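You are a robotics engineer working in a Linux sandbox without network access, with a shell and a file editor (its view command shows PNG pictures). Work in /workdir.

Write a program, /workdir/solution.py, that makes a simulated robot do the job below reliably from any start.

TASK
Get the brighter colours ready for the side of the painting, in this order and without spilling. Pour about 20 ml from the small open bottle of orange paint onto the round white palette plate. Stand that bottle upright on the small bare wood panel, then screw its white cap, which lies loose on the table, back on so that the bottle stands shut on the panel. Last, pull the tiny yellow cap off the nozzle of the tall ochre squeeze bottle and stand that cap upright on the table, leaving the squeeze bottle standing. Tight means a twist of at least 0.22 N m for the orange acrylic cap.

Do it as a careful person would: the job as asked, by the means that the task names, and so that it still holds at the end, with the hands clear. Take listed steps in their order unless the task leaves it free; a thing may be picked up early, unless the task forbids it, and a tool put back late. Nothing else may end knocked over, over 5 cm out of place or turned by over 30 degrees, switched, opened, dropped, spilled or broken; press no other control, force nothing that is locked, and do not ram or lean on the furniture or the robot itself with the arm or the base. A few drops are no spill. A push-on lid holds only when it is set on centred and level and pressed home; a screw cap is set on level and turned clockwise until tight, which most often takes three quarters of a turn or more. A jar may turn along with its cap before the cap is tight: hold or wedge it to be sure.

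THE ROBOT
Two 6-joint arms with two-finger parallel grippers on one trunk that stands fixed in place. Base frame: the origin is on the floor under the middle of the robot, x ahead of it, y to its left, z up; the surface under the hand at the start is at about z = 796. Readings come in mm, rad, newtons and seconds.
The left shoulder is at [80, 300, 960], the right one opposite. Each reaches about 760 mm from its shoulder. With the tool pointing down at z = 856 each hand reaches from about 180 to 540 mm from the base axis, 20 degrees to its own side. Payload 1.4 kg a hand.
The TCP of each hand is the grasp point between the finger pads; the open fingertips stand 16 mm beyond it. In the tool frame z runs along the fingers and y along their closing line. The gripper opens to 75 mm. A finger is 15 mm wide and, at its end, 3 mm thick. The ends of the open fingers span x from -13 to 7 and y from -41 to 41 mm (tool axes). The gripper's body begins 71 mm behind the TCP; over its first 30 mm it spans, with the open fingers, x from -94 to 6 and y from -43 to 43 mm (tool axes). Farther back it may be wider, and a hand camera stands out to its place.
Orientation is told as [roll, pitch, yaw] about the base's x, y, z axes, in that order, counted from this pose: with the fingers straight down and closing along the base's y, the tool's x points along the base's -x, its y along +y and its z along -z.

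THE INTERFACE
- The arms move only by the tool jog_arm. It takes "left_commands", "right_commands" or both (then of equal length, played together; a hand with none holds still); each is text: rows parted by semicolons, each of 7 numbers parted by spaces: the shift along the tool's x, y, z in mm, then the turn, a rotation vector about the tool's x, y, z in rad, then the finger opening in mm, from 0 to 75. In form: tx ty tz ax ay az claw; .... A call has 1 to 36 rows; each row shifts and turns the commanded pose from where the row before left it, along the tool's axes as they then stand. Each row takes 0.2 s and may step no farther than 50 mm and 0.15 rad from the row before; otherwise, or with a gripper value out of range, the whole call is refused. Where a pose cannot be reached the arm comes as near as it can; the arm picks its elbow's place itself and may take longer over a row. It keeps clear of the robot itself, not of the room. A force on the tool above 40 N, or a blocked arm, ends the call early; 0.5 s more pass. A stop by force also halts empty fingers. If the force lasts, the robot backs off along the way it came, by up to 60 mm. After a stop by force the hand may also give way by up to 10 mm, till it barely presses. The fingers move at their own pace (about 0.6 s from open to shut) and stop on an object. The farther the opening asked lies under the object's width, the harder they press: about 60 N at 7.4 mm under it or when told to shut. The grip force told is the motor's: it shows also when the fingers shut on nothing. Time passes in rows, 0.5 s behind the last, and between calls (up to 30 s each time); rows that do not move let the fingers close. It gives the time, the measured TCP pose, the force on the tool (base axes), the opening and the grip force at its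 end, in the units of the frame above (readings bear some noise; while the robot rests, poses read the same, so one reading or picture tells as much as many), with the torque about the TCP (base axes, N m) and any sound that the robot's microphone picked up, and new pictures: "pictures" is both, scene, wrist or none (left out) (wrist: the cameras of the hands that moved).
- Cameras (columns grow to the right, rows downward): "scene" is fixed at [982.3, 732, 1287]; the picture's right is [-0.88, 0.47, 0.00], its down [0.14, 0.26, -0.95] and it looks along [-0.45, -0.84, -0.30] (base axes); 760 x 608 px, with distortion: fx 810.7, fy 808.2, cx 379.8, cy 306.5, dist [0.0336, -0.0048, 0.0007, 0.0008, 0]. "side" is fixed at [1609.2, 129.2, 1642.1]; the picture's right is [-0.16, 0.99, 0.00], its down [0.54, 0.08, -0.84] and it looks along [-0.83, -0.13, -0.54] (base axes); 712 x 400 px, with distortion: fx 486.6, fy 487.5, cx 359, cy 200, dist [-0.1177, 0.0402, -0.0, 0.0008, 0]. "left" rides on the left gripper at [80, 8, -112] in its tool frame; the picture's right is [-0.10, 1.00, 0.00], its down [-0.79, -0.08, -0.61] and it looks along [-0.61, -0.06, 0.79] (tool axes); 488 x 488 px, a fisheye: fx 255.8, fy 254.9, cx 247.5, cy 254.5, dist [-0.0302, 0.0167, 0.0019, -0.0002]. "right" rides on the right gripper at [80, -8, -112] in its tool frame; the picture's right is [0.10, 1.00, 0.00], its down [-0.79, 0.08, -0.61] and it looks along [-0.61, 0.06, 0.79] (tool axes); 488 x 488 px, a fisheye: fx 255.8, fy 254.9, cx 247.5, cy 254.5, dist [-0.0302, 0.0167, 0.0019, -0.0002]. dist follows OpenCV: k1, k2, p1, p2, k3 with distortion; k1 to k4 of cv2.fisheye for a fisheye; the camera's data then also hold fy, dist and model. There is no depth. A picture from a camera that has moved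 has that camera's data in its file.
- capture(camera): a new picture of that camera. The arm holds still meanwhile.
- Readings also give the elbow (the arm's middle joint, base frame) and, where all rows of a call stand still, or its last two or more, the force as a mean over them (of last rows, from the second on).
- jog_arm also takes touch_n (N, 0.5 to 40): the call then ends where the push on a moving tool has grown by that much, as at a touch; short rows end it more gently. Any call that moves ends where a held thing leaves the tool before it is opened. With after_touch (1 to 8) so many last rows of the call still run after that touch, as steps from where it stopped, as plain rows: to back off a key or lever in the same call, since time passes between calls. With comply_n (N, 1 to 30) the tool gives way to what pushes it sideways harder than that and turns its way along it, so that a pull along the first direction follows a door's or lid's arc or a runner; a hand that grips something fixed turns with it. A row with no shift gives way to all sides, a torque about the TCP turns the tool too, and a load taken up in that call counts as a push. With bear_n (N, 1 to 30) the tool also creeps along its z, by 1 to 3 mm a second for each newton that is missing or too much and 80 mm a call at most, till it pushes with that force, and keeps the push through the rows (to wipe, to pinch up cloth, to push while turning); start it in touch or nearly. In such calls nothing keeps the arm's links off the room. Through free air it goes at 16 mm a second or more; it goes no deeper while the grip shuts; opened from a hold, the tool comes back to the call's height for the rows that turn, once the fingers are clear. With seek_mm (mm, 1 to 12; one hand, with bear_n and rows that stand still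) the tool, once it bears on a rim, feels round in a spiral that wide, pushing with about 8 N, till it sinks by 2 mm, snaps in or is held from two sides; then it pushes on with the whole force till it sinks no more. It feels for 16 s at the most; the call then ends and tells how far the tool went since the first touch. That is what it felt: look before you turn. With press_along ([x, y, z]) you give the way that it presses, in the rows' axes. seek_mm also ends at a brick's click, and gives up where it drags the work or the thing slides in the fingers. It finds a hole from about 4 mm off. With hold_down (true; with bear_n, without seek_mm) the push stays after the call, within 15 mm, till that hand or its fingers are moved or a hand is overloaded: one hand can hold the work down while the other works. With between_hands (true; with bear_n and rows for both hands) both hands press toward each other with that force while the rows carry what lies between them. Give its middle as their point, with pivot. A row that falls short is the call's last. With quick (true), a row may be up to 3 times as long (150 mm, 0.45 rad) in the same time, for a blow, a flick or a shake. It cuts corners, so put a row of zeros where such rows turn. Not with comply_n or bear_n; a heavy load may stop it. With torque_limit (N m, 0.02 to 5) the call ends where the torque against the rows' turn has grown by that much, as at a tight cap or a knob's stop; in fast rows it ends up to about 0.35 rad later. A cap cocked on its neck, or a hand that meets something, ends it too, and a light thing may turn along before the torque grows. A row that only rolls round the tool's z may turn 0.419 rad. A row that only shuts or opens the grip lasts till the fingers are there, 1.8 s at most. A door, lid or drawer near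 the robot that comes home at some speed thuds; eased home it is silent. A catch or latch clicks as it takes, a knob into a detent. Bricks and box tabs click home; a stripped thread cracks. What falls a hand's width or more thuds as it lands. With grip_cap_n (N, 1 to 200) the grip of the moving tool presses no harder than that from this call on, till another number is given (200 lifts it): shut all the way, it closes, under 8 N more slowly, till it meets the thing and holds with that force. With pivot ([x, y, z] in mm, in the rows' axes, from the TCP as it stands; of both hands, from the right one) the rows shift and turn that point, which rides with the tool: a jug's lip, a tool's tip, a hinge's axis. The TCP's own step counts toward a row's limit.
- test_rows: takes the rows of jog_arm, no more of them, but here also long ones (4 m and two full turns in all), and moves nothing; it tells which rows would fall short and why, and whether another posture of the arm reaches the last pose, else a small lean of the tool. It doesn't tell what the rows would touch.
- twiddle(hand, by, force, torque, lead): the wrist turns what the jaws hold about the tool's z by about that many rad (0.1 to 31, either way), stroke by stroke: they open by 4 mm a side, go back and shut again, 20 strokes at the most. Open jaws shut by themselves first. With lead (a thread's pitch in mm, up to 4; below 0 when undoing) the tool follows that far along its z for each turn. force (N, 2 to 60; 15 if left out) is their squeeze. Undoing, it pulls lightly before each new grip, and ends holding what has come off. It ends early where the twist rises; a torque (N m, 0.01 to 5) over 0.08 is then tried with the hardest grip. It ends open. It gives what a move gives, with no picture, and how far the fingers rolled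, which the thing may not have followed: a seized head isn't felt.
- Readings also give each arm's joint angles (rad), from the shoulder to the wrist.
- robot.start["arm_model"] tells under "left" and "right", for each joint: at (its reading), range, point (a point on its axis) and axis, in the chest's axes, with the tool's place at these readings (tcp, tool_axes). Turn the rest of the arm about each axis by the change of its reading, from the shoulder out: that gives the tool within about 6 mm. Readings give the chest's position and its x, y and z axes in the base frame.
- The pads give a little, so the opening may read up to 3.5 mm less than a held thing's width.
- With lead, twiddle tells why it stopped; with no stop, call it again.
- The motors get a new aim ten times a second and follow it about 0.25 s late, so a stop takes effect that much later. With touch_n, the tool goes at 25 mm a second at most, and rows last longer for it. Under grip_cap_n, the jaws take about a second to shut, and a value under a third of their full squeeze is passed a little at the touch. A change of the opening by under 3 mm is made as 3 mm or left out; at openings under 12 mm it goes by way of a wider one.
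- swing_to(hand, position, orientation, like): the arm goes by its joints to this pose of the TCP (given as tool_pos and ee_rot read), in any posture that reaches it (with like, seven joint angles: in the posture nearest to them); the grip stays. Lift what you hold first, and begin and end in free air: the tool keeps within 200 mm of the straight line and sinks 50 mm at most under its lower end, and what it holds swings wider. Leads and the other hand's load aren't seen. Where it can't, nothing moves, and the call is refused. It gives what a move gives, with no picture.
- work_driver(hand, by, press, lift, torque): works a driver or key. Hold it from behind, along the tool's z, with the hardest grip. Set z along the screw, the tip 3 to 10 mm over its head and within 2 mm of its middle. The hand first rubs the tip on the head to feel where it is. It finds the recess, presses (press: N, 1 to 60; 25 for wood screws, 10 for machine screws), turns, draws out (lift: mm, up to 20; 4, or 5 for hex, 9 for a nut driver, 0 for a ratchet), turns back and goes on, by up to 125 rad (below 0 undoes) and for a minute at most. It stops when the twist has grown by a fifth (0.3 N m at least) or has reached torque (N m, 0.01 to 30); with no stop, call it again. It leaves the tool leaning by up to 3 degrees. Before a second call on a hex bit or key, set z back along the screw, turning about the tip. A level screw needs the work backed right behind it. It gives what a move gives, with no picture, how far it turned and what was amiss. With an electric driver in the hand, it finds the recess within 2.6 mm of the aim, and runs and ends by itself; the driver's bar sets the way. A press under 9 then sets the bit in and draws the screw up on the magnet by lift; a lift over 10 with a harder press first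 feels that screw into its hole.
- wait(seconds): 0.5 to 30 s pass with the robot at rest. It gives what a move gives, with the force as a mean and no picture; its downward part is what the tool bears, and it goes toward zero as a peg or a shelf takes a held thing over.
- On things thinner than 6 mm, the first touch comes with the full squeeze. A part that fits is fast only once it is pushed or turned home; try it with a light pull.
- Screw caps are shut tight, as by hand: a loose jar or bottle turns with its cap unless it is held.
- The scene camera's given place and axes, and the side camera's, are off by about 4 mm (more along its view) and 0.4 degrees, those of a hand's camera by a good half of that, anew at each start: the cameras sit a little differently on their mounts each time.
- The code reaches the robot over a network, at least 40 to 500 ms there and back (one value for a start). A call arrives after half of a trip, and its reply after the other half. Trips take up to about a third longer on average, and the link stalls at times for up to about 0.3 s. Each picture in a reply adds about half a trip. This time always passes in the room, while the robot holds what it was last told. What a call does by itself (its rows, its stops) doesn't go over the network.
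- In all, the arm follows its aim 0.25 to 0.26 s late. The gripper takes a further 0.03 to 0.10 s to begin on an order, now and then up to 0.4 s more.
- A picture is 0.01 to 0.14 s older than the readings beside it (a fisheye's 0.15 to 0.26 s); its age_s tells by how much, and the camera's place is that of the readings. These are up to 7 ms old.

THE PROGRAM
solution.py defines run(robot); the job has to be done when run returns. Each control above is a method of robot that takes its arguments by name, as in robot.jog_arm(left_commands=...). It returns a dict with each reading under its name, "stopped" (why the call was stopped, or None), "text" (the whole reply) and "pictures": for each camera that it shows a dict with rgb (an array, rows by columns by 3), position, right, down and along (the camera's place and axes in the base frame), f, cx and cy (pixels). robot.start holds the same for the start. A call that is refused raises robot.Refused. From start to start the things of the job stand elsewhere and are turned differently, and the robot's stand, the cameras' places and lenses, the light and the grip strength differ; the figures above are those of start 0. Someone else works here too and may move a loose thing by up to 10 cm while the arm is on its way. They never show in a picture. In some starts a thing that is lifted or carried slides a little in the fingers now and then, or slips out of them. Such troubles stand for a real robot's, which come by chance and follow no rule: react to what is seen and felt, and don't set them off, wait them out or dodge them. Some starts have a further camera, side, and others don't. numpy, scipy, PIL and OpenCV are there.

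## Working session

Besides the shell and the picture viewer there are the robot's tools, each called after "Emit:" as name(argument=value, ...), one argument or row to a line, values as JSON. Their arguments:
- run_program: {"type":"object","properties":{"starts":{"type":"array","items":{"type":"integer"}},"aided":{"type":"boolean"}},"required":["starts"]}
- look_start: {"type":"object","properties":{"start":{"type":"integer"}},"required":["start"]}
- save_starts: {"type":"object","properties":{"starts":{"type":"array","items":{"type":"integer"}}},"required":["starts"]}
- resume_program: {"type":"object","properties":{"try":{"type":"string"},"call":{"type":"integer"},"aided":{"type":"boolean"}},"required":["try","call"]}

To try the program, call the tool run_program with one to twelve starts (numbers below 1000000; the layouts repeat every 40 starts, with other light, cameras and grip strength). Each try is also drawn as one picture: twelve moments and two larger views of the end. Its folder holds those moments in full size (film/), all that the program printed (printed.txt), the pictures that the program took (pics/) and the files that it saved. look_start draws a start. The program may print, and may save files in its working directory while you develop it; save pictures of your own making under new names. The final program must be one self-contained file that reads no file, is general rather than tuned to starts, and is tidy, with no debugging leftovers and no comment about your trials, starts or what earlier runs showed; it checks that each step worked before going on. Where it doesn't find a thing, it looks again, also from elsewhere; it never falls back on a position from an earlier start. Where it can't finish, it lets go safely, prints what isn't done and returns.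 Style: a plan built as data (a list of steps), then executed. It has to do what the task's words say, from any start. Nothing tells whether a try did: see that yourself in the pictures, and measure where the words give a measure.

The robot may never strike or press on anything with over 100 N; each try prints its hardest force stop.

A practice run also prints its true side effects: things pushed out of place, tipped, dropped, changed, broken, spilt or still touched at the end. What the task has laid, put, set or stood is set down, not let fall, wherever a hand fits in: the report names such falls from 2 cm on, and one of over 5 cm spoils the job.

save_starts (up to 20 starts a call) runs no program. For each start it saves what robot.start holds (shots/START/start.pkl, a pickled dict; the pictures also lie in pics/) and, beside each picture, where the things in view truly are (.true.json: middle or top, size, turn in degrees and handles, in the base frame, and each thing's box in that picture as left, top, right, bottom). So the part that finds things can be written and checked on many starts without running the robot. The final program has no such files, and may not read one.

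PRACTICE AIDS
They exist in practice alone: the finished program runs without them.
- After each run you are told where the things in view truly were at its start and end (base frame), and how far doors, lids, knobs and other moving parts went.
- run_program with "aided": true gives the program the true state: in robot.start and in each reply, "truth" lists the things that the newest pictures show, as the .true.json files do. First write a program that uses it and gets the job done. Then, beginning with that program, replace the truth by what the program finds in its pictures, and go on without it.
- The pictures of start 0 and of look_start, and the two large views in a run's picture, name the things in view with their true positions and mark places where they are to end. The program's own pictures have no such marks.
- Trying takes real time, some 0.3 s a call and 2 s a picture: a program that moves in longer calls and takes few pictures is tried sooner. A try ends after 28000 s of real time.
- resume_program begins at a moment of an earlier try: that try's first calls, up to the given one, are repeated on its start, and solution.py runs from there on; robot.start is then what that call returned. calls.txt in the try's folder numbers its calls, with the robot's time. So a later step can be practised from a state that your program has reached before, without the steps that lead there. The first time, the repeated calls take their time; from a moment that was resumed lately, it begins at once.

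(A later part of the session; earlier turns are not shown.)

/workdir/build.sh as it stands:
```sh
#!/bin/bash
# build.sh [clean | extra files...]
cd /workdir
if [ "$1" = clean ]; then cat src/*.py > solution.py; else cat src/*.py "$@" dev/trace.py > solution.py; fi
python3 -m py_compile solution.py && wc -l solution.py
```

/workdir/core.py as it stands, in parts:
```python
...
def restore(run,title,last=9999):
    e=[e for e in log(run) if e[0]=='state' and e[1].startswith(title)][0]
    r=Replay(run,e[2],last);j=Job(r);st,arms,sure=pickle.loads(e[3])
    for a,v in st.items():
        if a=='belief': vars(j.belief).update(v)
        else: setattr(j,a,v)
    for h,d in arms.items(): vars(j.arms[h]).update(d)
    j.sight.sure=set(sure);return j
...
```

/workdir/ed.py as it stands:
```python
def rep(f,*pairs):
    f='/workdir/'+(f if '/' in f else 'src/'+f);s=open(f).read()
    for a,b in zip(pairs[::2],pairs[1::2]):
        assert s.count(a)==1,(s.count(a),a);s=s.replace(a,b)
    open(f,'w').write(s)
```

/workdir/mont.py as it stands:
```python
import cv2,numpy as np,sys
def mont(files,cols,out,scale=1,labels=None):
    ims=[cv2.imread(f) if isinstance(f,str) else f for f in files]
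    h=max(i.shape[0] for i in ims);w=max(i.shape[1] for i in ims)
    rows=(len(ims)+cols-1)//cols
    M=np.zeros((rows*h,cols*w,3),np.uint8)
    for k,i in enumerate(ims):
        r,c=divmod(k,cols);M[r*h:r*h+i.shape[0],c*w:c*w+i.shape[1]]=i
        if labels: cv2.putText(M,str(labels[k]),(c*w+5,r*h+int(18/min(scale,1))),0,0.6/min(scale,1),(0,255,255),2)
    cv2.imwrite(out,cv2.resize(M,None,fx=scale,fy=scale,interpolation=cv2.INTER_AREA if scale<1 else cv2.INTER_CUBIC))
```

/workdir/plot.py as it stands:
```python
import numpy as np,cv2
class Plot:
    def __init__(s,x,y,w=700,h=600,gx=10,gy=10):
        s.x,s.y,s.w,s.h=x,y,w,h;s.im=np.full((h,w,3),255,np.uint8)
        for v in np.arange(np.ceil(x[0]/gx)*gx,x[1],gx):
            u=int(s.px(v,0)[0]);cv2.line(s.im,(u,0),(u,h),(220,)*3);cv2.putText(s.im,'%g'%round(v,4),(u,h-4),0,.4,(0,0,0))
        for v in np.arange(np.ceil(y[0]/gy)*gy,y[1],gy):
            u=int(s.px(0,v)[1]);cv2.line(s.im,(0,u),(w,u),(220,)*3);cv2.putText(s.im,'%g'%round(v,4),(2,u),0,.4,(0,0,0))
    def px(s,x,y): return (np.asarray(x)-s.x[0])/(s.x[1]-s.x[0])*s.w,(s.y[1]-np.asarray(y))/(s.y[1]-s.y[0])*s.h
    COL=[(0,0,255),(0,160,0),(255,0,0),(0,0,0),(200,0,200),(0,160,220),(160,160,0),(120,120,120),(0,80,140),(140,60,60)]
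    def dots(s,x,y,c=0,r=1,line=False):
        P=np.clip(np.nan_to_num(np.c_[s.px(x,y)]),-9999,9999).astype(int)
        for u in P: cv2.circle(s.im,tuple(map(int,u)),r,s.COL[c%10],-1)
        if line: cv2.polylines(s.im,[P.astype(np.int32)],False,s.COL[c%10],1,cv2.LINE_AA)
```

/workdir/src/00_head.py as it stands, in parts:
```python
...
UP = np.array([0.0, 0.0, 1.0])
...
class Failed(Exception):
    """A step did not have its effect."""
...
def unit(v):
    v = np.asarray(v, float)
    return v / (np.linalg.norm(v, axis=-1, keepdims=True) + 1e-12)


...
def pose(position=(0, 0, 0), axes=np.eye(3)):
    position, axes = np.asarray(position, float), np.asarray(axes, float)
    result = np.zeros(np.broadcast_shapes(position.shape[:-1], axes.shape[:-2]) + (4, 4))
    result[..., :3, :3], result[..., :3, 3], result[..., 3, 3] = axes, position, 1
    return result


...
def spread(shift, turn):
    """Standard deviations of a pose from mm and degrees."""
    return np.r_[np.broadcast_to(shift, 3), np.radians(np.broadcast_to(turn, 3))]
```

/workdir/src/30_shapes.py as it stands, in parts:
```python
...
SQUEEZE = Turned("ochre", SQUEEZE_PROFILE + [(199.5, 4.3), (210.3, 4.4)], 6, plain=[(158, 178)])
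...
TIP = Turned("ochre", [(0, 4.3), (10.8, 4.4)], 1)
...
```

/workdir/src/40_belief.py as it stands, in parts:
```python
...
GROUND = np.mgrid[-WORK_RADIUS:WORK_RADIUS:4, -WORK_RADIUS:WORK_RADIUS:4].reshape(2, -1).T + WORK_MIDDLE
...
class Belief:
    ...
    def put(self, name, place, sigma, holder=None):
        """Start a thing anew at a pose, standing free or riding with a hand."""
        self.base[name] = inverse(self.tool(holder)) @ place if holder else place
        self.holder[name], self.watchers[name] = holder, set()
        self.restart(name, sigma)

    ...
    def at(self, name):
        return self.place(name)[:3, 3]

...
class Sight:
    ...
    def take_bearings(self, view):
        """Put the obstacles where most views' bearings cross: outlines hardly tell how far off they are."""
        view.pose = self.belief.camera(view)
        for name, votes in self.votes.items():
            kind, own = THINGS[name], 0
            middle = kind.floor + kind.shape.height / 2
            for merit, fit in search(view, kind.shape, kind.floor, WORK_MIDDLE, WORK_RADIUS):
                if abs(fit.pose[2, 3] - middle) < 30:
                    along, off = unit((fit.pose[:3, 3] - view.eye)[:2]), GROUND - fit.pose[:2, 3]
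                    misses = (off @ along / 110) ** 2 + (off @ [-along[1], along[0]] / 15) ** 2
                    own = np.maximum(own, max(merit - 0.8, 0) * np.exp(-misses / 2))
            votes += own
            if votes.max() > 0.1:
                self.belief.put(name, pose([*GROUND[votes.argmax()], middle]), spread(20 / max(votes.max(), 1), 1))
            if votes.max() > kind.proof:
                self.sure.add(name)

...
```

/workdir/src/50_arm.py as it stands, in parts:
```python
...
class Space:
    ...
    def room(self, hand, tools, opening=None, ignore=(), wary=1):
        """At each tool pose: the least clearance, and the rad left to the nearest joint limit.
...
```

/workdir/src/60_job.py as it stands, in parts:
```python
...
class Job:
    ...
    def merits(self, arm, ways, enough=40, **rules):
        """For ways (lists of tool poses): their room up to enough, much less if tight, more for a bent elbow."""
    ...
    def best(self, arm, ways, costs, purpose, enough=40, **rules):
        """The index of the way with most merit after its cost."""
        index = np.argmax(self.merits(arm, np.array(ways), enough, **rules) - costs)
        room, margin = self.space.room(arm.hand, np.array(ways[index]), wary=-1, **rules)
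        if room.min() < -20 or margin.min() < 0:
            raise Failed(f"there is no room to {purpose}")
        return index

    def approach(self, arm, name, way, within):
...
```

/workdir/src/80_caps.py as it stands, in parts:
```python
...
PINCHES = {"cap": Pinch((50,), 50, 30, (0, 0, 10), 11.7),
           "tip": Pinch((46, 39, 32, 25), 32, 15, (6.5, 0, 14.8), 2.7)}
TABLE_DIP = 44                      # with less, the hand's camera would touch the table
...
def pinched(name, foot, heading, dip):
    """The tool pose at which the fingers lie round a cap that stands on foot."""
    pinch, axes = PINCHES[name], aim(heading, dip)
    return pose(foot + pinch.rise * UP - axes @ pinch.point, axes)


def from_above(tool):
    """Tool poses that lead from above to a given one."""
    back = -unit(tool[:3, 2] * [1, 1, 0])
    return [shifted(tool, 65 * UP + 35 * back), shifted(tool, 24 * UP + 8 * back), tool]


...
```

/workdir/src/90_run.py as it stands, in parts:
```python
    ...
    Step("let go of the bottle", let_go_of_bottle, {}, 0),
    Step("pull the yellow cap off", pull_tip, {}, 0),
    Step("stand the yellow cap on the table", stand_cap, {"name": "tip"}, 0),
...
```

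View /workdir/v/a.png

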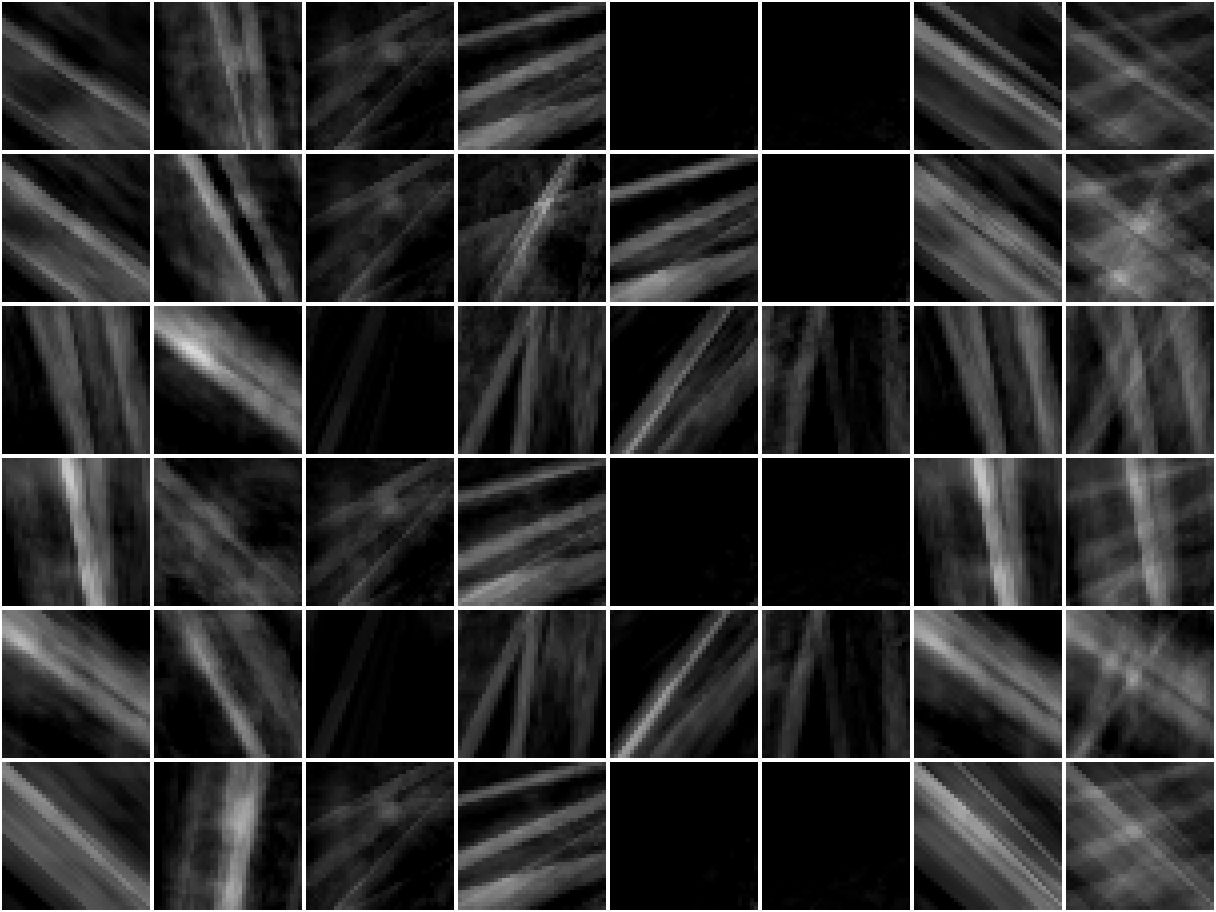

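```bash
cd /workdir && cat > t60.py <<'E'
from core import *
j=restore('025_start264','pull the');b=j.belief
rim=b.at('squeeze')+UP*(SQUEEZE.height/2-TIP.height);kw=dict(opening=32,ignore=('table','squeeze'))
T=np.array([387,-391,939.]);pinch=PINCHES['tip']
trials = [(heading, dip) for heading in range(-80, 101, 5) for dip in pinch.dips]
costs = np.array([0.4 * (pinch.dips[0] - dip) for _, dip in trials])
ways = np.array([from_above(pinched('tip', rim, *trial)) for trial in trials])
for e in [(-7,-1),(9,7),(17,3),(1,3),(17,31),(9,23),(33,11),(21,23),(-11,-5),(29,11)]:
    o=[]
    for w in (1,0,-1):
        b.put('roll',pose(T+[*e,0]),spread(17,1));k=np.argmax(j.merits(j.right,ways,wary=w,**kw)-costs);v=j.space.room('right',ways[k],wary=-1,**kw)[0].min()
        b.put('roll',pose(T),spread(7,1));o.append('%s veto %d true %d'%(trials[k],v,j.space.room('right',ways[k],wary=-1,**kw)[0].min()))
    print(e,*o,sep=' | ')
E
python3 t60.py
```

```text
(-7, -1) | (-70, 25) veto 27 true 13 | (-70, 25) veto 27 true 13 | (-70, 25) veto 27 true 13
(9, 7) | (-70, 25) veto 12 true 13 | (-70, 25) veto 12 true 13 | (-70, 25) veto 12 true 13
(17, 3) | (-70, 25) veto 11 true 13 | (-70, 25) veto 11 true 13 | (-70, 25) veto 11 true 13
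(1, 3) | (-70, 25) veto 19 true 13 | (-70, 25) veto 19 true 13 | (-70, 25) veto 19 true 13
(17, 31) | (-5, 46) veto -15 true -15 | (0, 46) veto -15 true -15 | (-70, 25) veto -12 true 13
(9, 23) | (5, 46) veto -13 true -15 | (5, 46) veto -13 true -15 | (-70, 25) veto 0 true 13
(33, 11) | (20, 46) veto -15 true -15 | (-70, 25) veto -1 true 13 | (-70, 25) veto -1 true 13
(21, 23) | (5, 46) veto -15 true -15 | (10, 46) veto -15 true -15 | (-70, 25) veto -7 true 13
(-11, -5) | (-70, 25) veto 33 true 13 | (-70, 25) veto 33 true 13 | (-65, 25) veto 28 true 8
(29, 11) | (20, 46) veto -15 true -15 | (-70, 25) veto 0 true 13 | (-70, 25) veto 0 true 13
```

```bash
cd /workdir && python3 - <<'E'
from ed import rep
rep('60_job.py','''        """The index of the way with most merit after its cost."""
        index = np.argmax(self.merits(arm, np.array(ways), enough, **rules) - costs)
        room, margin = self.space.room(arm.hand, np.array(ways[index]), wary=-1, **rules)
        if room.min() < -20 or margin.min() < 0:
            raise Failed(f"there is no room to {purpose}")
        return index
''','''        """The index of the way with most merit after its cost; if room is short, doubts are set aside."""
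        for wary, least in ((1, -10), (-1, -20)):
            index = np.argmax(self.merits(arm, np.array(ways), enough, wary=wary, **rules) - costs)
            room, margin = self.space.room(arm.hand, np.array(ways[index]), wary=wary, **rules)
            if room.min() > least and margin.min() > 0:
                return index
        raise Failed(f"there is no room to {purpose}")
''')
rep('40_belief.py','''                    along, off = unit((fit.pose[:3, 3] - view.eye)[:2]), GROUND - fit.pose[:2, 3]
                    misses = (off @ along / 110) ** 2 + (off @ [-along[1], along[0]] / 15) ** 2
''','''                    sight, off = (fit.pose[:3, 3] - view.eye)[:2], GROUND - fit.pose[:2, 3]
                    along, width = unit(sight), 12 + 4000 / np.linalg.norm(sight)
                    misses = (off @ along / 110) ** 2 + (off @ [-along[1], along[0]] / width) ** 2
''')
rep('80_caps.py','(6.5, 0, 14.8), 2.7)','(3, 0, 11.3), 7.65)')
E
./build.sh
```

```text
1887 solution.py
```

Emit:
run_program(
  starts=[344,320,321,325,327,329,330,332,333,337,338,339],
)

```text
start 344: the program ran to its end; ended at 489 s after 249 calls; force stops 0; side effects: none; picture: runs/028_start344/film.png
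truly, at the start (base frame, mm): orange acrylic bottle middle [730.0, -95.0, 871.0], turned 59.0 degrees; palette plate middle [598.0, -500.0, 816.0], turned -180.0 degrees; bare wood panel middle [550.0, -218.0, 804.0], turned 13.0 degrees; yellow paint squeeze bottle middle [488.0, -355.0, 903.0], turned 180.0 degrees; orange acrylic cap middle [440.0, -200.0, 808.0], turned -180.0 degrees; paper towel roll middle [387.0, -391.0, 939.0], turned 180.0 degrees; roll's loose sheet middle [352.0, -389.0, 940.0], its own corners [[393.0, -432.0, 801.0], [362.0, -336.0, 800.0], [370.0, -327.0, 1076.0], [404.0, -426.0, 1078.0]], 7% lying open; nozzle cap middle [488.0, -355.0, 1005.0], turned 180.0 degrees; black flat brush middle [349.0, -522.0, 902.0], turned -3.0 degrees; wide wash brush middle [345.0, -545.0, 901.0], turned -10.0 degrees; water pail middle [402.0, -550.0, 856.0], turned 180.0 degrees; pail's wire loop middle [407.0, -645.0, 898.0], turned to -0.0 degrees (shut 0.0, open 85.0)
truly, at the end (base frame, mm): orange acrylic bottle middle [553.0, -196.0, 875.0], turned 3.0 degrees; palette plate middle [598.0, -500.0, 816.0], turned -180.0 degrees; bare wood panel middle [550.0, -218.0, 804.0], turned 13.0 degrees; yellow paint squeeze bottle middle [489.0, -355.0, 903.0], turned 180.0 degrees; orange acrylic cap middle [553.0, -196.0, 937.0], turned -67.0 degrees; nozzle cap middle [438.0, -200.0, 805.0], turned -133.0 degrees; paper towel roll middle [387.0, -391.0, 939.0], turned 180.0 degrees; roll's loose sheet middle [352.0, -389.0, 940.0], its own corners [[393.0, -432.0, 801.0], [362.0, -336.0, 800.0], [370.0, -327.0, 1076.0], [404.0, -426.0, 1078.0]], 7% lying open; black flat brush middle [349.0, -522.0, 902.0], turned -3.0 degrees
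truly, parts that move: pail's wire loop turns from 0 (shut) to 85 (open) degrees: -0 at the start, -0 to -0 on the way, -0 at the end; teal spray bottle trigger turns from 0 (shut) to 18 (open) degrees: -0 at the start, -0 to -0 on the way, -0 at the end
About 19 ml of paint lie on the plate.
The white cap is tight: it stood a twist of 0.65 N m.
All done.

start 320: the program ran to its end; ended at 343 s after 228 calls; force stops 0; side effects: none; picture: runs/028_start320/film.png
truly, at the start (base frame, mm): orange acrylic bottle middle [470.0, -20.0, 871.0], turned -90.0 degrees; palette plate middle [750.0, -152.0, 816.0], turned -90.0 degrees; bare wood panel middle [429.0, -190.0, 804.0], turned -93.0 degrees; yellow paint squeeze bottle middle [557.0, -169.0, 903.0], turned 179.0 degrees; orange acrylic cap middle [450.0, -310.0, 808.0], turned -90.0 degrees; green flat brush middle [402.0, 407.0, 810.0], turned 28.0 degrees; nozzle cap middle [557.0, -169.0, 1005.0], turned 179.0 degrees; taped painting middle [620.0, 208.0, 802.0], turned -92.0 degrees; paper towel roll middle [641.0, -363.0, 939.0], turned -90.0 degrees; roll's loose sheet middle [639.0, -398.0, 940.0], its own corners [[682.0, -357.0, 801.0], [586.0, -388.0, 800.0], [577.0, -379.0, 1076.0], [676.0, -346.0, 1078.0]], 7% lying open; black pencil middle [555.0, 538.0, 804.0], turned 4.0 degrees; red tube plug middle [496.0, 596.0, 810.0], turned 12.0 degrees; clear brush guard middle [567.0, 582.0, 806.0], turned 13.0 degrees; gesso jar lid middle [438.0, 638.0, 829.0], turned -90.0 degrees; gesso jar middle [438.0, 638.0, 816.0], turned -90.0 degrees; brown pointed brush middle [573.0, 614.0, 808.0], turned -168.0 degrees
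truly, at the end (base frame, mm): orange acrylic bottle middle [427.0, -192.0, 875.0], turned -79.0 degrees; palette plate middle [750.0, -152.0, 816.0], turned -90.0 degrees; bare wood panel middle [429.0, -190.0, 804.0], turned -93.0 degrees; yellow paint squeeze bottle middle [557.0, -169.0, 903.0], turned 178.0 degrees; orange acrylic cap middle [427.0, -192.0, 937.0], turned 0.0 degrees; green flat brush middle [402.0, 407.0, 810.0], turned 28.0 degrees; nozzle cap middle [448.0, -315.0, 805.0], turned -141.0 degrees; taped painting middle [620.0, 208.0, 802.0], turned -92.0 degrees; paper towel roll middle [641.0, -363.0, 939.0], turned -90.0 degrees; roll's loose sheet middle [639.0, -398.0, 940.0], its own corners [[682.0, -357.0, 801.0], [586.0, -388.0, 800.0], [577.0, -379.0, 1076.0], [676.0, -346.0, 1078.0]], 7% lying open; black pencil middle [555.0, 538.0, 804.0], turned 4.0 degrees; red tube plug middle [496.0, 596.0, 810.0], turned 12.0 degrees; clear brush guard middle [567.0, 582.0, 806.0], turned 13.0 degrees; gesso jar lid middle [438.0, 638.0, 829.0], turned -90.0 degrees; gesso jar middle [438.0, 638.0, 816.0], turned -90.0 degrees; brown pointed brush middle [573.0, 614.0, 808.0], turned -168.0 degrees
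truly, parts that move: pail's wire loop turns from 0 (shut) to 85 (open) degrees: -0 at the start, -0 to -0 on the way, -0 at the end
About 20 ml of paint lie on the plate.
The white cap is tight: it stood a twist of 0.56 N m.
  (call 224) Could not stand the yellow cap on the table: the tip is not seen standing upright.
  (call 224) Could not stand the yellow cap on the table: the tip is no longer in the hand.
  (call 224) Could not stand the yellow cap on the table: the tip is no longer in the hand.
  (call 224) Could not stand the yellow cap on the table: the tip is no longer in the hand.
  (call 224) Could not stand the yellow cap on the table: the tip is no longer in the hand.
  (call 224) Could not stand the yellow cap on the table: the tip is no longer in the hand.
Not done: stand the yellow cap on the table; take the hands away.

start 321: the program ran to its end; ended at 378 s after 185 calls; force stops 0; side effects: none; picture: runs/028_start321/film.png
truly, at the start (base frame, mm): orange acrylic bottle middle [470.0, -20.0, 871.0], turned -90.0 degrees; palette plate middle [750.0, -152.0, 816.0], turned -90.0 degrees; bare wood panel middle [465.0, -189.0, 804.0], turned -162.0 degrees; yellow paint squeeze bottle middle [605.0, -262.0, 903.0], turned -90.0 degrees; orange acrylic cap middle [450.0, -310.0, 808.0], turned -90.0 degrees; green flat brush middle [402.0, 407.0, 810.0], turned 28.0 degrees; nozzle cap middle [605.0, -262.0, 1005.0], turned -90.0 degrees; taped painting middle [620.0, 208.0, 802.0], turned -92.0 degrees; paper towel roll middle [641.0, -363.0, 939.0], turned -90.0 degrees; roll's loose sheet middle [639.0, -398.0, 940.0], its own corners [[682.0, -357.0, 801.0], [586.0, -388.0, 800.0], [577.0, -379.0, 1076.0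], [676.0, -346.0, 1078.0]], 7% lying open; black pencil middle [555.0, 538.0, 804.0], turned 4.0 degrees; red tube plug middle [496.0, 596.0, 810.0], turned 12.0 degrees; clear brush guard middle [567.0, 582.0, 806.0], turned 13.0 degrees; gesso jar lid middle [438.0, 638.0, 829.0], turned -90.0 degrees; gesso jar middle [438.0, 638.0, 816.0], turned -90.0 degrees; brown pointed brush middle [573.0, 614.0, 808.0], turned -168.0 degrees
truly, at the end (base frame, mm): orange acrylic bottle middle [467.0, -194.0, 875.0], turned 159.0 degrees; palette plate middle [750.0, -152.0, 816.0], turned -90.0 degrees; bare wood panel middle [465.0, -189.0, 804.0], turned -162.0 degrees; yellow paint squeeze bottle middle [604.0, -262.0, 903.0], turned -90.0 degrees; orange acrylic cap middle [467.0, -194.0, 937.0], turned 3.0 degrees; green flat brush middle [402.0, 407.0, 810.0], turned 28.0 degrees; nozzle cap middle [451.0, -312.0, 805.0], turned 16.0 degrees; taped painting middle [620.0, 208.0, 802.0], turned -92.0 degrees; paper towel roll middle [641.0, -363.0, 939.0], turned -90.0 degrees; roll's loose sheet middle [639.0, -398.0, 940.0], its own corners [[682.0, -357.0, 801.0], [586.0, -388.0, 800.0], [577.0, -379.0, 1076.0], [676.0, -346.0, 1078.0]], 7% lying open; black pencil middle [555.0, 538.0, 804.0], turned 4.0 degrees; clear brush guard middle [567.0, 582.0, 806.0], turned 13.0 degrees; brown pointed brush middle [573.0, 614.0, 808.0], turned -168.0 degrees; clear brush tube middle [571.0, 613.0, 810.0], turned 12.0 degrees; pink eraser middle [525.0, 654.0, 806.0], turned -76.0 degrees; black flat brush middle [772.0, -401.0, 902.0], turned 87.0 degrees
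truly, parts that move: pail's wire loop turns from 0 (shut) to 85 (open) degrees: -0 at the start, -0 to -0 on the way, -0 at the end; teal spray bottle trigger turns from 0 (shut) to 18 (open) degrees: -0 at the start, -0 to -0 on the way, -0 at the end
About 21 ml of paint lie on the plate.
The white cap is tight: it stood a twist of 0.64 N m.
All done.

start 325: the program ran to its end; ended at 484 s after 289 calls; force stops 0; side effects: none; picture: runs/028_start325/film.png
truly, at the start (base frame, mm): orange acrylic bottle middle [394.0, -9.0, 871.0], turned 66.0 degrees; palette plate middle [800.0, -202.0, 816.0], turned -90.0 degrees; bare wood panel middle [508.0, -243.0, 804.0], turned -4.0 degrees; yellow paint squeeze bottle middle [631.0, -317.0, 903.0], turned 96.0 degrees; green flat brush middle [452.0, 357.0, 810.0], turned 28.0 degrees; orange acrylic cap middle [500.0, -360.0, 808.0], turned -90.0 degrees; nozzle cap middle [631.0, -317.0, 1005.0], turned 96.0 degrees; black pencil middle [605.0, 488.0, 804.0], turned 4.0 degrees; red tube plug middle [546.0, 546.0, 810.0], turned 12.0 degrees; gesso jar lid middle [488.0, 588.0, 829.0], turned -90.0 degrees; gesso jar middle [488.0, 588.0, 816.0], turned -90.0 degrees; taped painting middle [670.0, 158.0, 802.0], turned -92.0 degrees; paper towel roll middle [691.0, -413.0, 939.0], turned -90.0 degrees; clear brush guard middle [617.0, 532.0, 806.0], turned 13.0 degrees; roll's loose sheet middle [689.0, -448.0, 940.0], its own corners [[732.0, -407.0, 801.0], [636.0, -438.0, 800.0], [627.0, -429.0, 1076.0], [726.0, -396.0, 1078.0]], 7% lying open; brown pointed brush middle [623.0, 564.0, 808.0], turned -168.0 degrees
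truly, at the end (base frame, mm): orange acrylic bottle middle [493.0, -235.0, 875.0], turned -68.0 degrees; palette plate middle [800.0, -202.0, 816.0], turned -90.0 degrees; bare wood panel middle [508.0, -243.0, 804.0], turned -4.0 degrees; yellow paint squeeze bottle middle [630.0, -317.0, 903.0], turned 96.0 degrees; green flat brush middle [452.0, 357.0, 810.0], turned 28.0 degrees; orange acrylic cap middle [493.0, -235.0, 937.0], turned 16.0 degrees; black pencil middle [605.0, 488.0, 804.0], turned 4.0 degrees; red tube plug middle [546.0, 546.0, 810.0], turned 12.0 degrees; gesso jar lid middle [488.0, 588.0, 829.0], turned -90.0 degrees; nozzle cap middle [497.0, -370.0, 805.0], turned 161.0 degrees; gesso jar middle [488.0, 588.0, 816.0], turned -90.0 degrees; clear brush guard middle [617.0, 532.0, 806.0], turned 13.0 degrees; paper towel roll middle [691.0, -413.0, 939.0], turned -90.0 degrees; taped painting middle [670.0, 158.0, 802.0], turned -92.0 degrees; brown pointed brush middle [623.0, 564.0, 808.0], turned -168.0 degrees; clear brush tube middle [621.0, 563.0, 810.0], turned 12.0 degrees
truly, parts that move: pail's wire loop turns from 0 (shut) to 85 (open) degrees: -0 at the start, -0 to -0 on the way, -0 at the end
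About 20 ml of paint lie on the plate.
The white cap is tight: it stood a twist of 0.70 N m.
All done.

start 327: the program ran to its end; ended at 350 s after 195 calls; force stops 0; side effects: none; picture: runs/028_start327/film.png
truly, at the start (base frame, mm): orange acrylic bottle middle [470.0, -20.0, 871.0], turned -90.0 degrees; palette plate middle [750.0, -152.0, 816.0], turned -90.0 degrees; bare wood panel middle [440.0, -185.0, 804.0], turned 0.0 degrees; yellow paint squeeze bottle middle [578.0, -268.0, 903.0], turned -1.0 degrees; orange acrylic cap middle [450.0, -310.0, 808.0], turned -90.0 degrees; green flat brush middle [402.0, 407.0, 810.0], turned 28.0 degrees; nozzle cap middle [578.0, -268.0, 1005.0], turned -1.0 degrees; taped painting middle [620.0, 208.0, 802.0], turned -92.0 degrees; paper towel roll middle [641.0, -363.0, 939.0], turned -90.0 degrees; roll's loose sheet middle [639.0, -398.0, 940.0], its own corners [[682.0, -357.0, 801.0], [586.0, -388.0, 800.0], [577.0, -379.0, 1076.0], [676.0, -346.0, 1078.0]], 7% lying open; black pencil middle [555.0, 538.0, 804.0], turned 4.0 degrees; red tube plug middle [496.0, 596.0, 810.0], turned 12.0 degrees; clear brush guard middle [567.0, 582.0, 806.0], turned 13.0 degrees; gesso jar lid middle [438.0, 638.0, 829.0], turned -90.0 degrees; gesso jar middle [438.0, 638.0, 816.0], turned -90.0 degrees; brown pointed brush middle [573.0, 614.0, 808.0], turned -168.0 degrees
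truly, at the end (base frame, mm): orange acrylic bottle middle [441.0, -187.0, 875.0], turned -117.0 degrees; palette plate middle [750.0, -152.0, 816.0], turned -90.0 degrees; bare wood panel middle [440.0, -185.0, 804.0], turned 0.0 degrees; yellow paint squeeze bottle middle [578.0, -268.0, 903.0], turned -1.0 degrees; orange acrylic cap middle [441.0, -187.0, 937.0], turned 23.0 degrees; green flat brush middle [402.0, 407.0, 810.0], turned 28.0 degrees; taped painting middle [620.0, 208.0, 802.0], turned -92.0 degrees; nozzle cap middle [448.0, -311.0, 805.0], turned 75.0 degrees; paper towel roll middle [641.0, -363.0, 939.0], turned -90.0 degrees; roll's loose sheet middle [639.0, -398.0, 940.0], its own corners [[682.0, -357.0, 801.0], [586.0, -388.0, 800.0], [577.0, -379.0, 1076.0], [676.0, -346.0, 1078.0]], 7% lying open; black pencil middle [555.0, 538.0, 804.0], turned 4.0 degrees; red tube plug middle [496.0, 596.0, 810.0], turned 12.0 degrees; clear brush guard middle [567.0, 582.0, 806.0], turned 13.0 degrees; gesso jar lid middle [438.0, 638.0, 829.0], turned -90.0 degrees; gesso jar middle [438.0, 638.0, 816.0], turned -90.0 degrees; brown pointed brush middle [573.0, 614.0, 808.0], turned -168.0 degrees
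truly, parts that move: pail's wire loop turns from 0 (shut) to 85 (open) degrees: -0 at the start, -0 to -0 on the way, -0 at the end; teal spray bottle trigger turns from 0 (shut) to 18 (open) degrees: -0 at the start, -0 to -0 on the way, -0 at the end
About 20 ml of paint lie on the plate.
The white cap is tight: it stood a twist of 0.60 N m.
All done.

start 329: the program ran to its end; ended at 407 s after 222 calls; force stops 0; side effects: none; picture: runs/028_start329/film.png
truly, at the start (base frame, mm): orange acrylic bottle middle [403.0, 18.0, 871.0], turned -56.0 degrees; palette plate middle [800.0, -152.0, 816.0], turned -90.0 degrees; bare wood panel middle [527.0, -205.0, 804.0], turned 91.0 degrees; yellow paint squeeze bottle middle [655.0, -262.0, 903.0], turned -90.0 degrees; orange acrylic cap middle [500.0, -310.0, 808.0], turned -90.0 degrees; green flat brush middle [452.0, 407.0, 810.0], turned 28.0 degrees; nozzle cap middle [655.0, -262.0, 1005.0], turned -90.0 degrees; taped painting middle [670.0, 208.0, 802.0], turned -92.0 degrees; paper towel roll middle [691.0, -363.0, 939.0], turned -90.0 degrees; roll's loose sheet middle [689.0, -398.0, 940.0], its own corners [[732.0, -357.0, 801.0], [636.0, -388.0, 800.0], [627.0, -379.0, 1076.0], [726.0, -346.0, 1078.0]], 7% lying open; black pencil middle [605.0, 538.0, 804.0], turned 4.0 degrees; red tube plug middle [546.0, 596.0, 810.0], turned 12.0 degrees; gesso jar lid middle [488.0, 638.0, 829.0], turned -90.0 degrees; gesso jar middle [488.0, 638.0, 816.0], turned -90.0 degrees; clear brush guard middle [617.0, 582.0, 806.0], turned 13.0 degrees; brown pointed brush middle [623.0, 614.0, 808.0], turned -168.0 degrees
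truly, at the end (base frame, mm): orange acrylic bottle middle [536.0, -194.0, 875.0], turned -169.0 degrees; palette plate middle [800.0, -152.0, 816.0], turned -90.0 degrees; bare wood panel middle [528.0, -205.0, 804.0], turned 91.0 degrees; yellow paint squeeze bottle middle [655.0, -262.0, 903.0], turned -90.0 degrees; green flat brush middle [452.0, 407.0, 810.0], turned 28.0 degrees; orange acrylic cap middle [536.0, -194.0, 937.0], turned 5.0 degrees; nozzle cap middle [500.0, -318.0, 805.0], turned -16.0 degrees; taped painting middle [670.0, 208.0, 802.0], turned -92.0 degrees; paper towel roll middle [691.0, -363.0, 939.0], turned -90.0 degrees; roll's loose sheet middle [689.0, -398.0, 940.0], its own corners [[732.0, -357.0, 801.0], [636.0, -388.0, 800.0], [627.0, -379.0, 1076.0], [726.0, -346.0, 1078.0]], 7% lying open; black pencil middle [605.0, 538.0, 804.0], turned 4.0 degrees; red tube plug middle [546.0, 596.0, 810.0], turned 12.0 degrees; gesso jar lid middle [488.0, 638.0, 829.0], turned -90.0 degrees; gesso jar middle [488.0, 638.0, 816.0], turned -90.0 degrees; clear brush guard middle [617.0, 582.0, 806.0], turned 13.0 degrees; brown pointed brush middle [623.0, 614.0, 808.0], turned -168.0 degrees
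truly, parts that move: pail's wire loop turns from 0 (shut) to 85 (open) degrees: -0 at the start, -0 to -0 on the way, -0 at the end
About 20 ml of paint lie on the plate.
The white cap is tight: it stood a twist of 0.61 N m.
All done.

start 330: the program ran to its end; ended at 333 s after 205 calls; force stops 0; side effects: none; picture: runs/028_start330/film.png
truly, at the start (base frame, mm): orange acrylic bottle middle [397.0, -66.0, 871.0], turned -170.0 degrees; palette plate middle [800.0, -202.0, 816.0], turned -90.0 degrees; bare wood panel middle [490.0, -235.0, 804.0], turned 0.0 degrees; yellow paint squeeze bottle middle [607.0, -270.0, 903.0], turned -105.0 degrees; green flat brush middle [452.0, 357.0, 810.0], turned 28.0 degrees; orange acrylic cap middle [500.0, -360.0, 808.0], turned -90.0 degrees; nozzle cap middle [607.0, -270.0, 1005.0], turned -105.0 degrees; black pencil middle [605.0, 488.0, 804.0], turned 4.0 degrees; red tube plug middle [546.0, 546.0, 810.0], turned 12.0 degrees; gesso jar lid middle [488.0, 588.0, 829.0], turned -90.0 degrees; gesso jar middle [488.0, 588.0, 816.0], turned -90.0 degrees; paper towel roll middle [691.0, -413.0, 939.0], turned -90.0 degrees; taped painting middle [670.0, 158.0, 802.0], turned -92.0 degrees; clear brush guard middle [617.0, 532.0, 806.0], turned 13.0 degrees; roll's loose sheet middle [689.0, -448.0, 940.0], its own corners [[732.0, -407.0, 801.0], [636.0, -438.0, 800.0], [627.0, -429.0, 1076.0], [726.0, -396.0, 1078.0]], 7% lying open; brown pointed brush middle [623.0, 564.0, 808.0], turned -168.0 degrees
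truly, at the end (base frame, mm): orange acrylic bottle middle [489.0, -223.0, 875.0], turned 139.0 degrees; palette plate middle [800.0, -203.0, 816.0], turned -90.0 degrees; bare wood panel middle [490.0, -234.0, 804.0], turned 0.0 degrees; yellow paint squeeze bottle middle [606.0, -270.0, 903.0], turned -106.0 degrees; green flat brush middle [452.0, 357.0, 810.0], turned 28.0 degrees; orange acrylic cap middle [489.0, -223.0, 937.0], turned 4.0 degrees; black pencil middle [605.0, 488.0, 804.0], turned 4.0 degrees; nozzle cap middle [499.0, -361.0, 805.0], turned -65.0 degrees; red tube plug middle [546.0, 546.0, 810.0], turned 12.0 degrees; gesso jar lid middle [488.0, 588.0, 829.0], turned -90.0 degrees; gesso jar middle [488.0, 588.0, 816.0], turned -90.0 degrees; clear brush guard middle [617.0, 532.0, 806.0], turned 13.0 degrees; paper towel roll middle [691.0, -413.0, 939.0], turned -90.0 degrees; taped painting middle [670.0, 158.0, 802.0], turned -92.0 degrees; brown pointed brush middle [623.0, 564.0, 808.0], turned -168.0 degrees; clear brush tube middle [621.0, 563.0, 810.0], turned 12.0 degrees
truly, parts that move: pail's wire loop turns from 0 (shut) to 85 (open) degrees: -0 at the start, -0 to -0 on the way, -0 at the end
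About 21 ml of paint lie on the plate.
The white cap is tight: it stood a twist of 0.62 N m.
All done.

start 332: the program ran to its end; ended at 378 s after 186 calls; force stops 0; side effects: none; picture: runs/028_start332/film.png
truly, at the start (base frame, mm): orange acrylic bottle middle [520.0, -20.0, 871.0], turned -90.0 degrees; palette plate middle [800.0, -152.0, 816.0], turned -90.0 degrees; bare wood panel middle [480.0, -185.0, 804.0], turned 169.0 degrees; yellow paint squeeze bottle middle [634.0, -222.0, 903.0], turned -175.0 degrees; orange acrylic cap middle [500.0, -310.0, 808.0], turned -90.0 degrees; green flat brush middle [452.0, 407.0, 810.0], turned 28.0 degrees; nozzle cap middle [634.0, -222.0, 1005.0], turned -175.0 degrees; taped painting middle [670.0, 208.0, 802.0], turned -92.0 degrees; paper towel roll middle [691.0, -363.0, 939.0], turned -90.0 degrees; roll's loose sheet middle [689.0, -398.0, 940.0], its own corners [[732.0, -357.0, 801.0], [636.0, -388.0, 800.0], [627.0, -379.0, 1076.0], [726.0, -346.0, 1078.0]], 7% lying open; black pencil middle [605.0, 538.0, 804.0], turned 4.0 degrees; red tube plug middle [546.0, 596.0, 810.0], turned 12.0 degrees; gesso jar lid middle [488.0, 638.0, 829.0], turned -90.0 degrees; gesso jar middle [488.0, 638.0, 816.0], turned -90.0 degrees; clear brush guard middle [617.0, 582.0, 806.0], turned 13.0 degrees; brown pointed brush middle [623.0, 614.0, 808.0], turned -168.0 degrees
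truly, at the end (base frame, mm): orange acrylic bottle middle [485.0, -185.0, 875.0], turned -114.0 degrees; palette plate middle [800.0, -152.0, 816.0], turned -90.0 degrees; bare wood panel middle [481.0, -185.0, 804.0], turned 169.0 degrees; yellow paint squeeze bottle middle [634.0, -222.0, 903.0], turned -176.0 degrees; orange acrylic cap middle [485.0, -185.0, 937.0], turned -9.0 degrees; green flat brush middle [452.0, 407.0, 810.0], turned 28.0 degrees; nozzle cap middle [496.0, -320.0, 805.0], turned -119.0 degrees; paper towel roll middle [691.0, -363.0, 939.0], turned -90.0 degrees; taped painting middle [670.0, 208.0, 802.0], turned -92.0 degrees; roll's loose sheet middle [689.0, -398.0, 940.0], its own corners [[732.0, -357.0, 801.0], [636.0, -388.0, 800.0], [627.0, -379.0, 1076.0], [726.0, -346.0, 1078.0]], 7% lying open; black pencil middle [605.0, 538.0, 804.0], turned 4.0 degrees; red tube plug middle [546.0, 596.0, 810.0], turned 12.0 degrees; gesso jar lid middle [488.0, 638.0, 829.0], turned -90.0 degrees; gesso jar middle [488.0, 638.0, 816.0], turned -90.0 degrees; clear brush guard middle [617.0, 582.0, 806.0], turned 13.0 degrees; brown pointed brush middle [623.0, 614.0, 808.0], turned -168.0 degrees
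truly, parts that move: pail's wire loop turns from 0 (shut) to 85 (open) degrees: -0 at the start, -0 to -0 on the way, -0 at the end
About 20 ml of paint lie on the plate.
The white cap is tight: it stood a twist of 0.59 N m.
All done.

start 333: the program ran to its end; ended at 339 s after 210 calls; force stops 0; side effects: none; picture: runs/028_start333/film.png
truly, at the start (base frame, mm): orange acrylic bottle middle [332.0, -79.0, 871.0], turned 147.0 degrees; palette plate middle [750.0, -202.0, 816.0], turned -90.0 degrees; bare wood panel middle [471.0, -227.0, 804.0], turned 104.0 degrees; yellow paint squeeze bottle middle [521.0, -377.0, 903.0], turned -102.0 degrees; green flat brush middle [402.0, 357.0, 810.0], turned 28.0 degrees; orange acrylic cap middle [450.0, -360.0, 808.0], turned -90.0 degrees; nozzle cap middle [521.0, -377.0, 1005.0], turned -102.0 degrees; black pencil middle [555.0, 488.0, 804.0], turned 4.0 degrees; red tube plug middle [496.0, 546.0, 810.0], turned 12.0 degrees; paper towel roll middle [641.0, -413.0, 939.0], turned -90.0 degrees; taped painting middle [620.0, 158.0, 802.0], turned -92.0 degrees; roll's loose sheet middle [639.0, -448.0, 940.0], its own corners [[682.0, -407.0, 801.0], [586.0, -438.0, 800.0], [577.0, -429.0, 1076.0], [676.0, -396.0, 1078.0]], 7% lying open; gesso jar lid middle [438.0, 588.0, 829.0], turned -90.0 degrees; clear brush guard middle [567.0, 532.0, 806.0], turned 13.0 degrees; gesso jar middle [438.0, 588.0, 816.0], turned -90.0 degrees; brown pointed brush middle [573.0, 564.0, 808.0], turned -168.0 degrees
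truly, at the end (base frame, mm): orange acrylic bottle middle [471.0, -231.0, 875.0], turned 5.0 degrees; palette plate middle [750.0, -202.0, 816.0], turned -90.0 degrees; bare wood panel middle [471.0, -227.0, 804.0], turned 104.0 degrees; yellow paint squeeze bottle middle [521.0, -377.0, 903.0], turned -103.0 degrees; orange acrylic cap middle [471.0, -230.0, 937.0], turned 83.0 degrees; green flat brush middle [402.0, 357.0, 810.0], turned 28.0 degrees; nozzle cap middle [432.0, -363.0, 805.0], turned -92.0 degrees; black pencil middle [555.0, 488.0, 804.0], turned 4.0 degrees; taped painting middle [620.0, 158.0, 802.0], turned -92.0 degrees; red tube plug middle [496.0, 546.0, 810.0], turned 12.0 degrees; paper towel roll middle [641.0, -413.0, 939.0], turned -90.0 degrees; clear brush guard middle [567.0, 532.0, 806.0], turned 13.0 degrees; roll's loose sheet middle [639.0, -448.0, 940.0], its own corners [[682.0, -407.0, 801.0], [586.0, -438.0, 800.0], [577.0, -429.0, 1076.0], [676.0, -396.0, 1078.0]], 7% lying open; brown pointed brush middle [573.0, 564.0, 808.0], turned -168.0 degrees; clear brush tube middle [571.0, 563.0, 810.0], turned 12.0 degrees; pink eraser middle [525.0, 604.0, 806.0], turned -76.0 degrees
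truly, parts that move: pail's wire loop turns from 0 (shut) to 85 (open) degrees: -0 at the start, -0 to -0 on the way, -0 at the end
About 20 ml of paint lie on the plate.
The white cap is tight: it stood a twist of 0.60 N m.
All done.

start 337: the program ran to its end; ended at 325 s after 211 calls; force stops 0; side effects: none; picture: runs/028_start337/film.png
truly, at the start (base frame, mm): orange acrylic bottle middle [520.0, -20.0, 871.0], turned -90.0 degrees; palette plate middle [800.0, -152.0, 816.0], turned -90.0 degrees; bare wood panel middle [490.0, -185.0, 804.0], turned 0.0 degrees; yellow paint squeeze bottle middle [612.0, -232.0, 903.0], turned -83.0 degrees; orange acrylic cap middle [500.0, -310.0, 808.0], turned -90.0 degrees; green flat brush middle [452.0, 407.0, 810.0], turned 28.0 degrees; nozzle cap middle [612.0, -232.0, 1005.0], turned -83.0 degrees; taped painting middle [670.0, 208.0, 802.0], turned -92.0 degrees; paper towel roll middle [691.0, -363.0, 939.0], turned -90.0 degrees; roll's loose sheet middle [689.0, -398.0, 940.0], its own corners [[732.0, -357.0, 801.0], [636.0, -388.0, 800.0], [627.0, -379.0, 1076.0], [726.0, -346.0, 1078.0]], 7% lying open; black pencil middle [605.0, 538.0, 804.0], turned 4.0 degrees; red tube plug middle [546.0, 596.0, 810.0], turned 12.0 degrees; gesso jar lid middle [488.0, 638.0, 829.0], turned -90.0 degrees; gesso jar middle [488.0, 638.0, 816.0], turned -90.0 degrees; clear brush guard middle [617.0, 582.0, 806.0], turned 13.0 degrees; brown pointed brush middle [623.0, 614.0, 808.0], turned -168.0 degrees
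truly, at the end (base frame, mm): orange acrylic bottle middle [492.0, -189.0, 875.0], turned -170.0 degrees; palette plate middle [800.0, -152.0, 816.0], turned -90.0 degrees; bare wood panel middle [490.0, -185.0, 804.0], turned 0.0 degrees; yellow paint squeeze bottle middle [611.0, -232.0, 903.0], turned -82.0 degrees; orange acrylic cap middle [492.0, -189.0, 937.0], turned 0.0 degrees; green flat brush middle [452.0, 407.0, 810.0], turned 28.0 degrees; nozzle cap middle [500.0, -309.0, 805.0], turned -22.0 degrees; taped painting middle [670.0, 208.0, 802.0], turned -92.0 degrees; paper towel roll middle [691.0, -363.0, 939.0], turned -90.0 degrees; roll's loose sheet middle [689.0, -398.0, 940.0], its own corners [[732.0, -357.0, 801.0], [636.0, -388.0, 800.0], [627.0, -379.0, 1076.0], [726.0, -346.0, 1078.0]], 7% lying open; black pencil middle [605.0, 538.0, 804.0], turned 4.0 degrees; red tube plug middle [546.0, 596.0, 810.0], turned 12.0 degrees; gesso jar lid middle [488.0, 638.0, 829.0], turned -90.0 degrees; gesso jar middle [488.0, 638.0, 816.0], turned -90.0 degrees; clear brush guard middle [617.0, 582.0, 806.0], turned 13.0 degrees; brown pointed brush middle [623.0, 614.0, 808.0], turned -168.0 degrees
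truly, parts that move: pail's wire loop turns from 0 (shut) to 85 (open) degrees: -0 at the start, -0 to -0 on the way, -0 at the end
About 20 ml of paint lie on the plate.
The white cap is tight: it stood a twist of 0.60 N m.
All done.

start 338: the program ran to its end; ended at 339 s after 225 calls; force stops 0; side effects: none; picture: runs/028_start338/film.png
truly, at the start (base frame, mm): orange acrylic bottle middle [520.0, -20.0, 871.0], turned -90.0 degrees; palette plate middle [800.0, -152.0, 816.0], turned -90.0 degrees; bare wood panel middle [473.0, -186.0, 804.0], turned 5.0 degrees; yellow paint squeeze bottle middle [573.0, -352.0, 903.0], turned -174.0 degrees; orange acrylic cap middle [500.0, -310.0, 808.0], turned -90.0 degrees; green flat brush middle [452.0, 407.0, 810.0], turned 28.0 degrees; nozzle cap middle [573.0, -352.0, 1005.0], turned -174.0 degrees; taped painting middle [670.0, 208.0, 802.0], turned -92.0 degrees; paper towel roll middle [691.0, -363.0, 939.0], turned -90.0 degrees; roll's loose sheet middle [689.0, -398.0, 940.0], its own corners [[732.0, -357.0, 801.0], [636.0, -388.0, 800.0], [627.0, -379.0, 1076.0], [726.0, -346.0, 1078.0]], 7% lying open; black pencil middle [605.0, 538.0, 804.0], turned 4.0 degrees; red tube plug middle [546.0, 596.0, 810.0], turned 12.0 degrees; gesso jar lid middle [488.0, 638.0, 829.0], turned -90.0 degrees; gesso jar middle [488.0, 638.0, 816.0], turned -90.0 degrees; clear brush guard middle [617.0, 582.0, 806.0], turned 13.0 degrees; brown pointed brush middle [623.0, 614.0, 808.0], turned -168.0 degrees
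truly, at the end (base frame, mm): orange acrylic bottle middle [470.0, -185.0, 875.0], turned -111.0 degrees; palette plate middle [800.0, -152.0, 816.0], turned -90.0 degrees; bare wood panel middle [473.0, -185.0, 804.0], turned 5.0 degrees; yellow paint squeeze bottle middle [573.0, -353.0, 903.0], turned -174.0 degrees; orange acrylic cap middle [470.0, -185.0, 937.0], turned 80.0 degrees; green flat brush middle [452.0, 407.0, 810.0], turned 28.0 degrees; nozzle cap middle [500.0, -311.0, 805.0], turned -173.0 degrees; taped painting middle [670.0, 208.0, 802.0], turned -92.0 degrees; paper towel roll middle [691.0, -363.0, 939.0], turned -90.0 degrees; roll's loose sheet middle [689.0, -398.0, 940.0], its own corners [[732.0, -357.0, 801.0], [636.0, -388.0, 800.0], [627.0, -379.0, 1076.0], [726.0, -346.0, 1078.0]], 7% lying open; black pencil middle [605.0, 538.0, 804.0], turned 4.0 degrees; red tube plug middle [546.0, 596.0, 810.0], turned 12.0 degrees; gesso jar lid middle [488.0, 638.0, 829.0], turned -90.0 degrees; gesso jar middle [488.0, 638.0, 816.0], turned -90.0 degrees; clear brush guard middle [617.0, 582.0, 806.0], turned 13.0 degrees; brown pointed brush middle [623.0, 614.0, 808.0], turned -168.0 degrees
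truly, parts that move: pail's wire loop turns from 0 (shut) to 85 (open) degrees: -0 at the start, -0 to -0 on the way, -0 at the end
About 18 ml of paint lie on the plate.
The white cap is tight: it stood a twist of 0.65 N m.
All done.

start 339: the program ran to its end; ended at 394 s after 213 calls; force stops 0; side effects: none; picture: runs/028_start339/film.png
truly, at the start (base frame, mm): orange acrylic bottle middle [413.0, 2.0, 871.0], turned 176.0 degrees; palette plate middle [800.0, -152.0, 816.0], turned -90.0 degrees; bare wood panel middle [504.0, -188.0, 804.0], turned 99.0 degrees; yellow paint squeeze bottle middle [655.0, -262.0, 903.0], turned -90.0 degrees; orange acrylic cap middle [500.0, -310.0, 808.0], turned -90.0 degrees; green flat brush middle [452.0, 407.0, 810.0], turned 28.0 degrees; nozzle cap middle [655.0, -262.0, 1005.0], turned -90.0 degrees; taped painting middle [670.0, 208.0, 802.0], turned -92.0 degrees; paper towel roll middle [691.0, -363.0, 939.0], turned -90.0 degrees; roll's loose sheet middle [689.0, -398.0, 940.0], its own corners [[732.0, -357.0, 801.0], [636.0, -388.0, 800.0], [627.0, -379.0, 1076.0], [726.0, -346.0, 1078.0]], 7% lying open; black pencil middle [605.0, 538.0, 804.0], turned 4.0 degrees; red tube plug middle [546.0, 596.0, 810.0], turned 12.0 degrees; gesso jar lid middle [488.0, 638.0, 829.0], turned -90.0 degrees; gesso jar middle [488.0, 638.0, 816.0], turned -90.0 degrees; clear brush guard middle [617.0, 582.0, 806.0], turned 13.0 degrees; brown pointed brush middle [623.0, 614.0, 808.0], turned -168.0 degrees
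truly, at the end (base frame, mm): orange acrylic bottle middle [518.0, -193.0, 875.0], turned 72.0 degrees; palette plate middle [800.0, -152.0, 816.0], turned -90.0 degrees; bare wood panel middle [505.0, -188.0, 804.0], turned 99.0 degrees; yellow paint squeeze bottle middle [654.0, -262.0, 903.0], turned -90.0 degrees; orange acrylic cap middle [518.0, -193.0, 937.0], turned -1.0 degrees; green flat brush middle [452.0, 407.0, 810.0], turned 28.0 degrees; nozzle cap middle [500.0, -313.0, 805.0], turned -16.0 degrees; taped painting middle [670.0, 208.0, 802.0], turned -92.0 degrees; paper towel roll middle [691.0, -363.0, 939.0], turned -90.0 degrees; roll's loose sheet middle [689.0, -398.0, 940.0], its own corners [[732.0, -357.0, 801.0], [636.0, -388.0, 800.0], [627.0, -379.0, 1076.0], [726.0, -346.0, 1078.0]], 7% lying open; black pencil middle [605.0, 538.0, 804.0], turned 4.0 degrees; red tube plug middle [546.0, 596.0, 810.0], turned 12.0 degrees; clear brush guard middle [617.0, 582.0, 806.0], turned 13.0 degrees; brown pointed brush middle [623.0, 614.0, 808.0], turned -168.0 degrees; clear brush tube middle [621.0, 613.0, 810.0], turned 12.0 degrees; pink eraser middle [575.0, 654.0, 806.0], turned -76.0 degrees
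truly, parts that move: pail's wire loop turns from 0 (shut) to 85 (open) degrees: -0 at the start, -0 to -0 on the way, -0 at the end
About 21 ml of paint lie on the plate.
The white cap is tight: it stood a twist of 0.60 N m.
All done.
```

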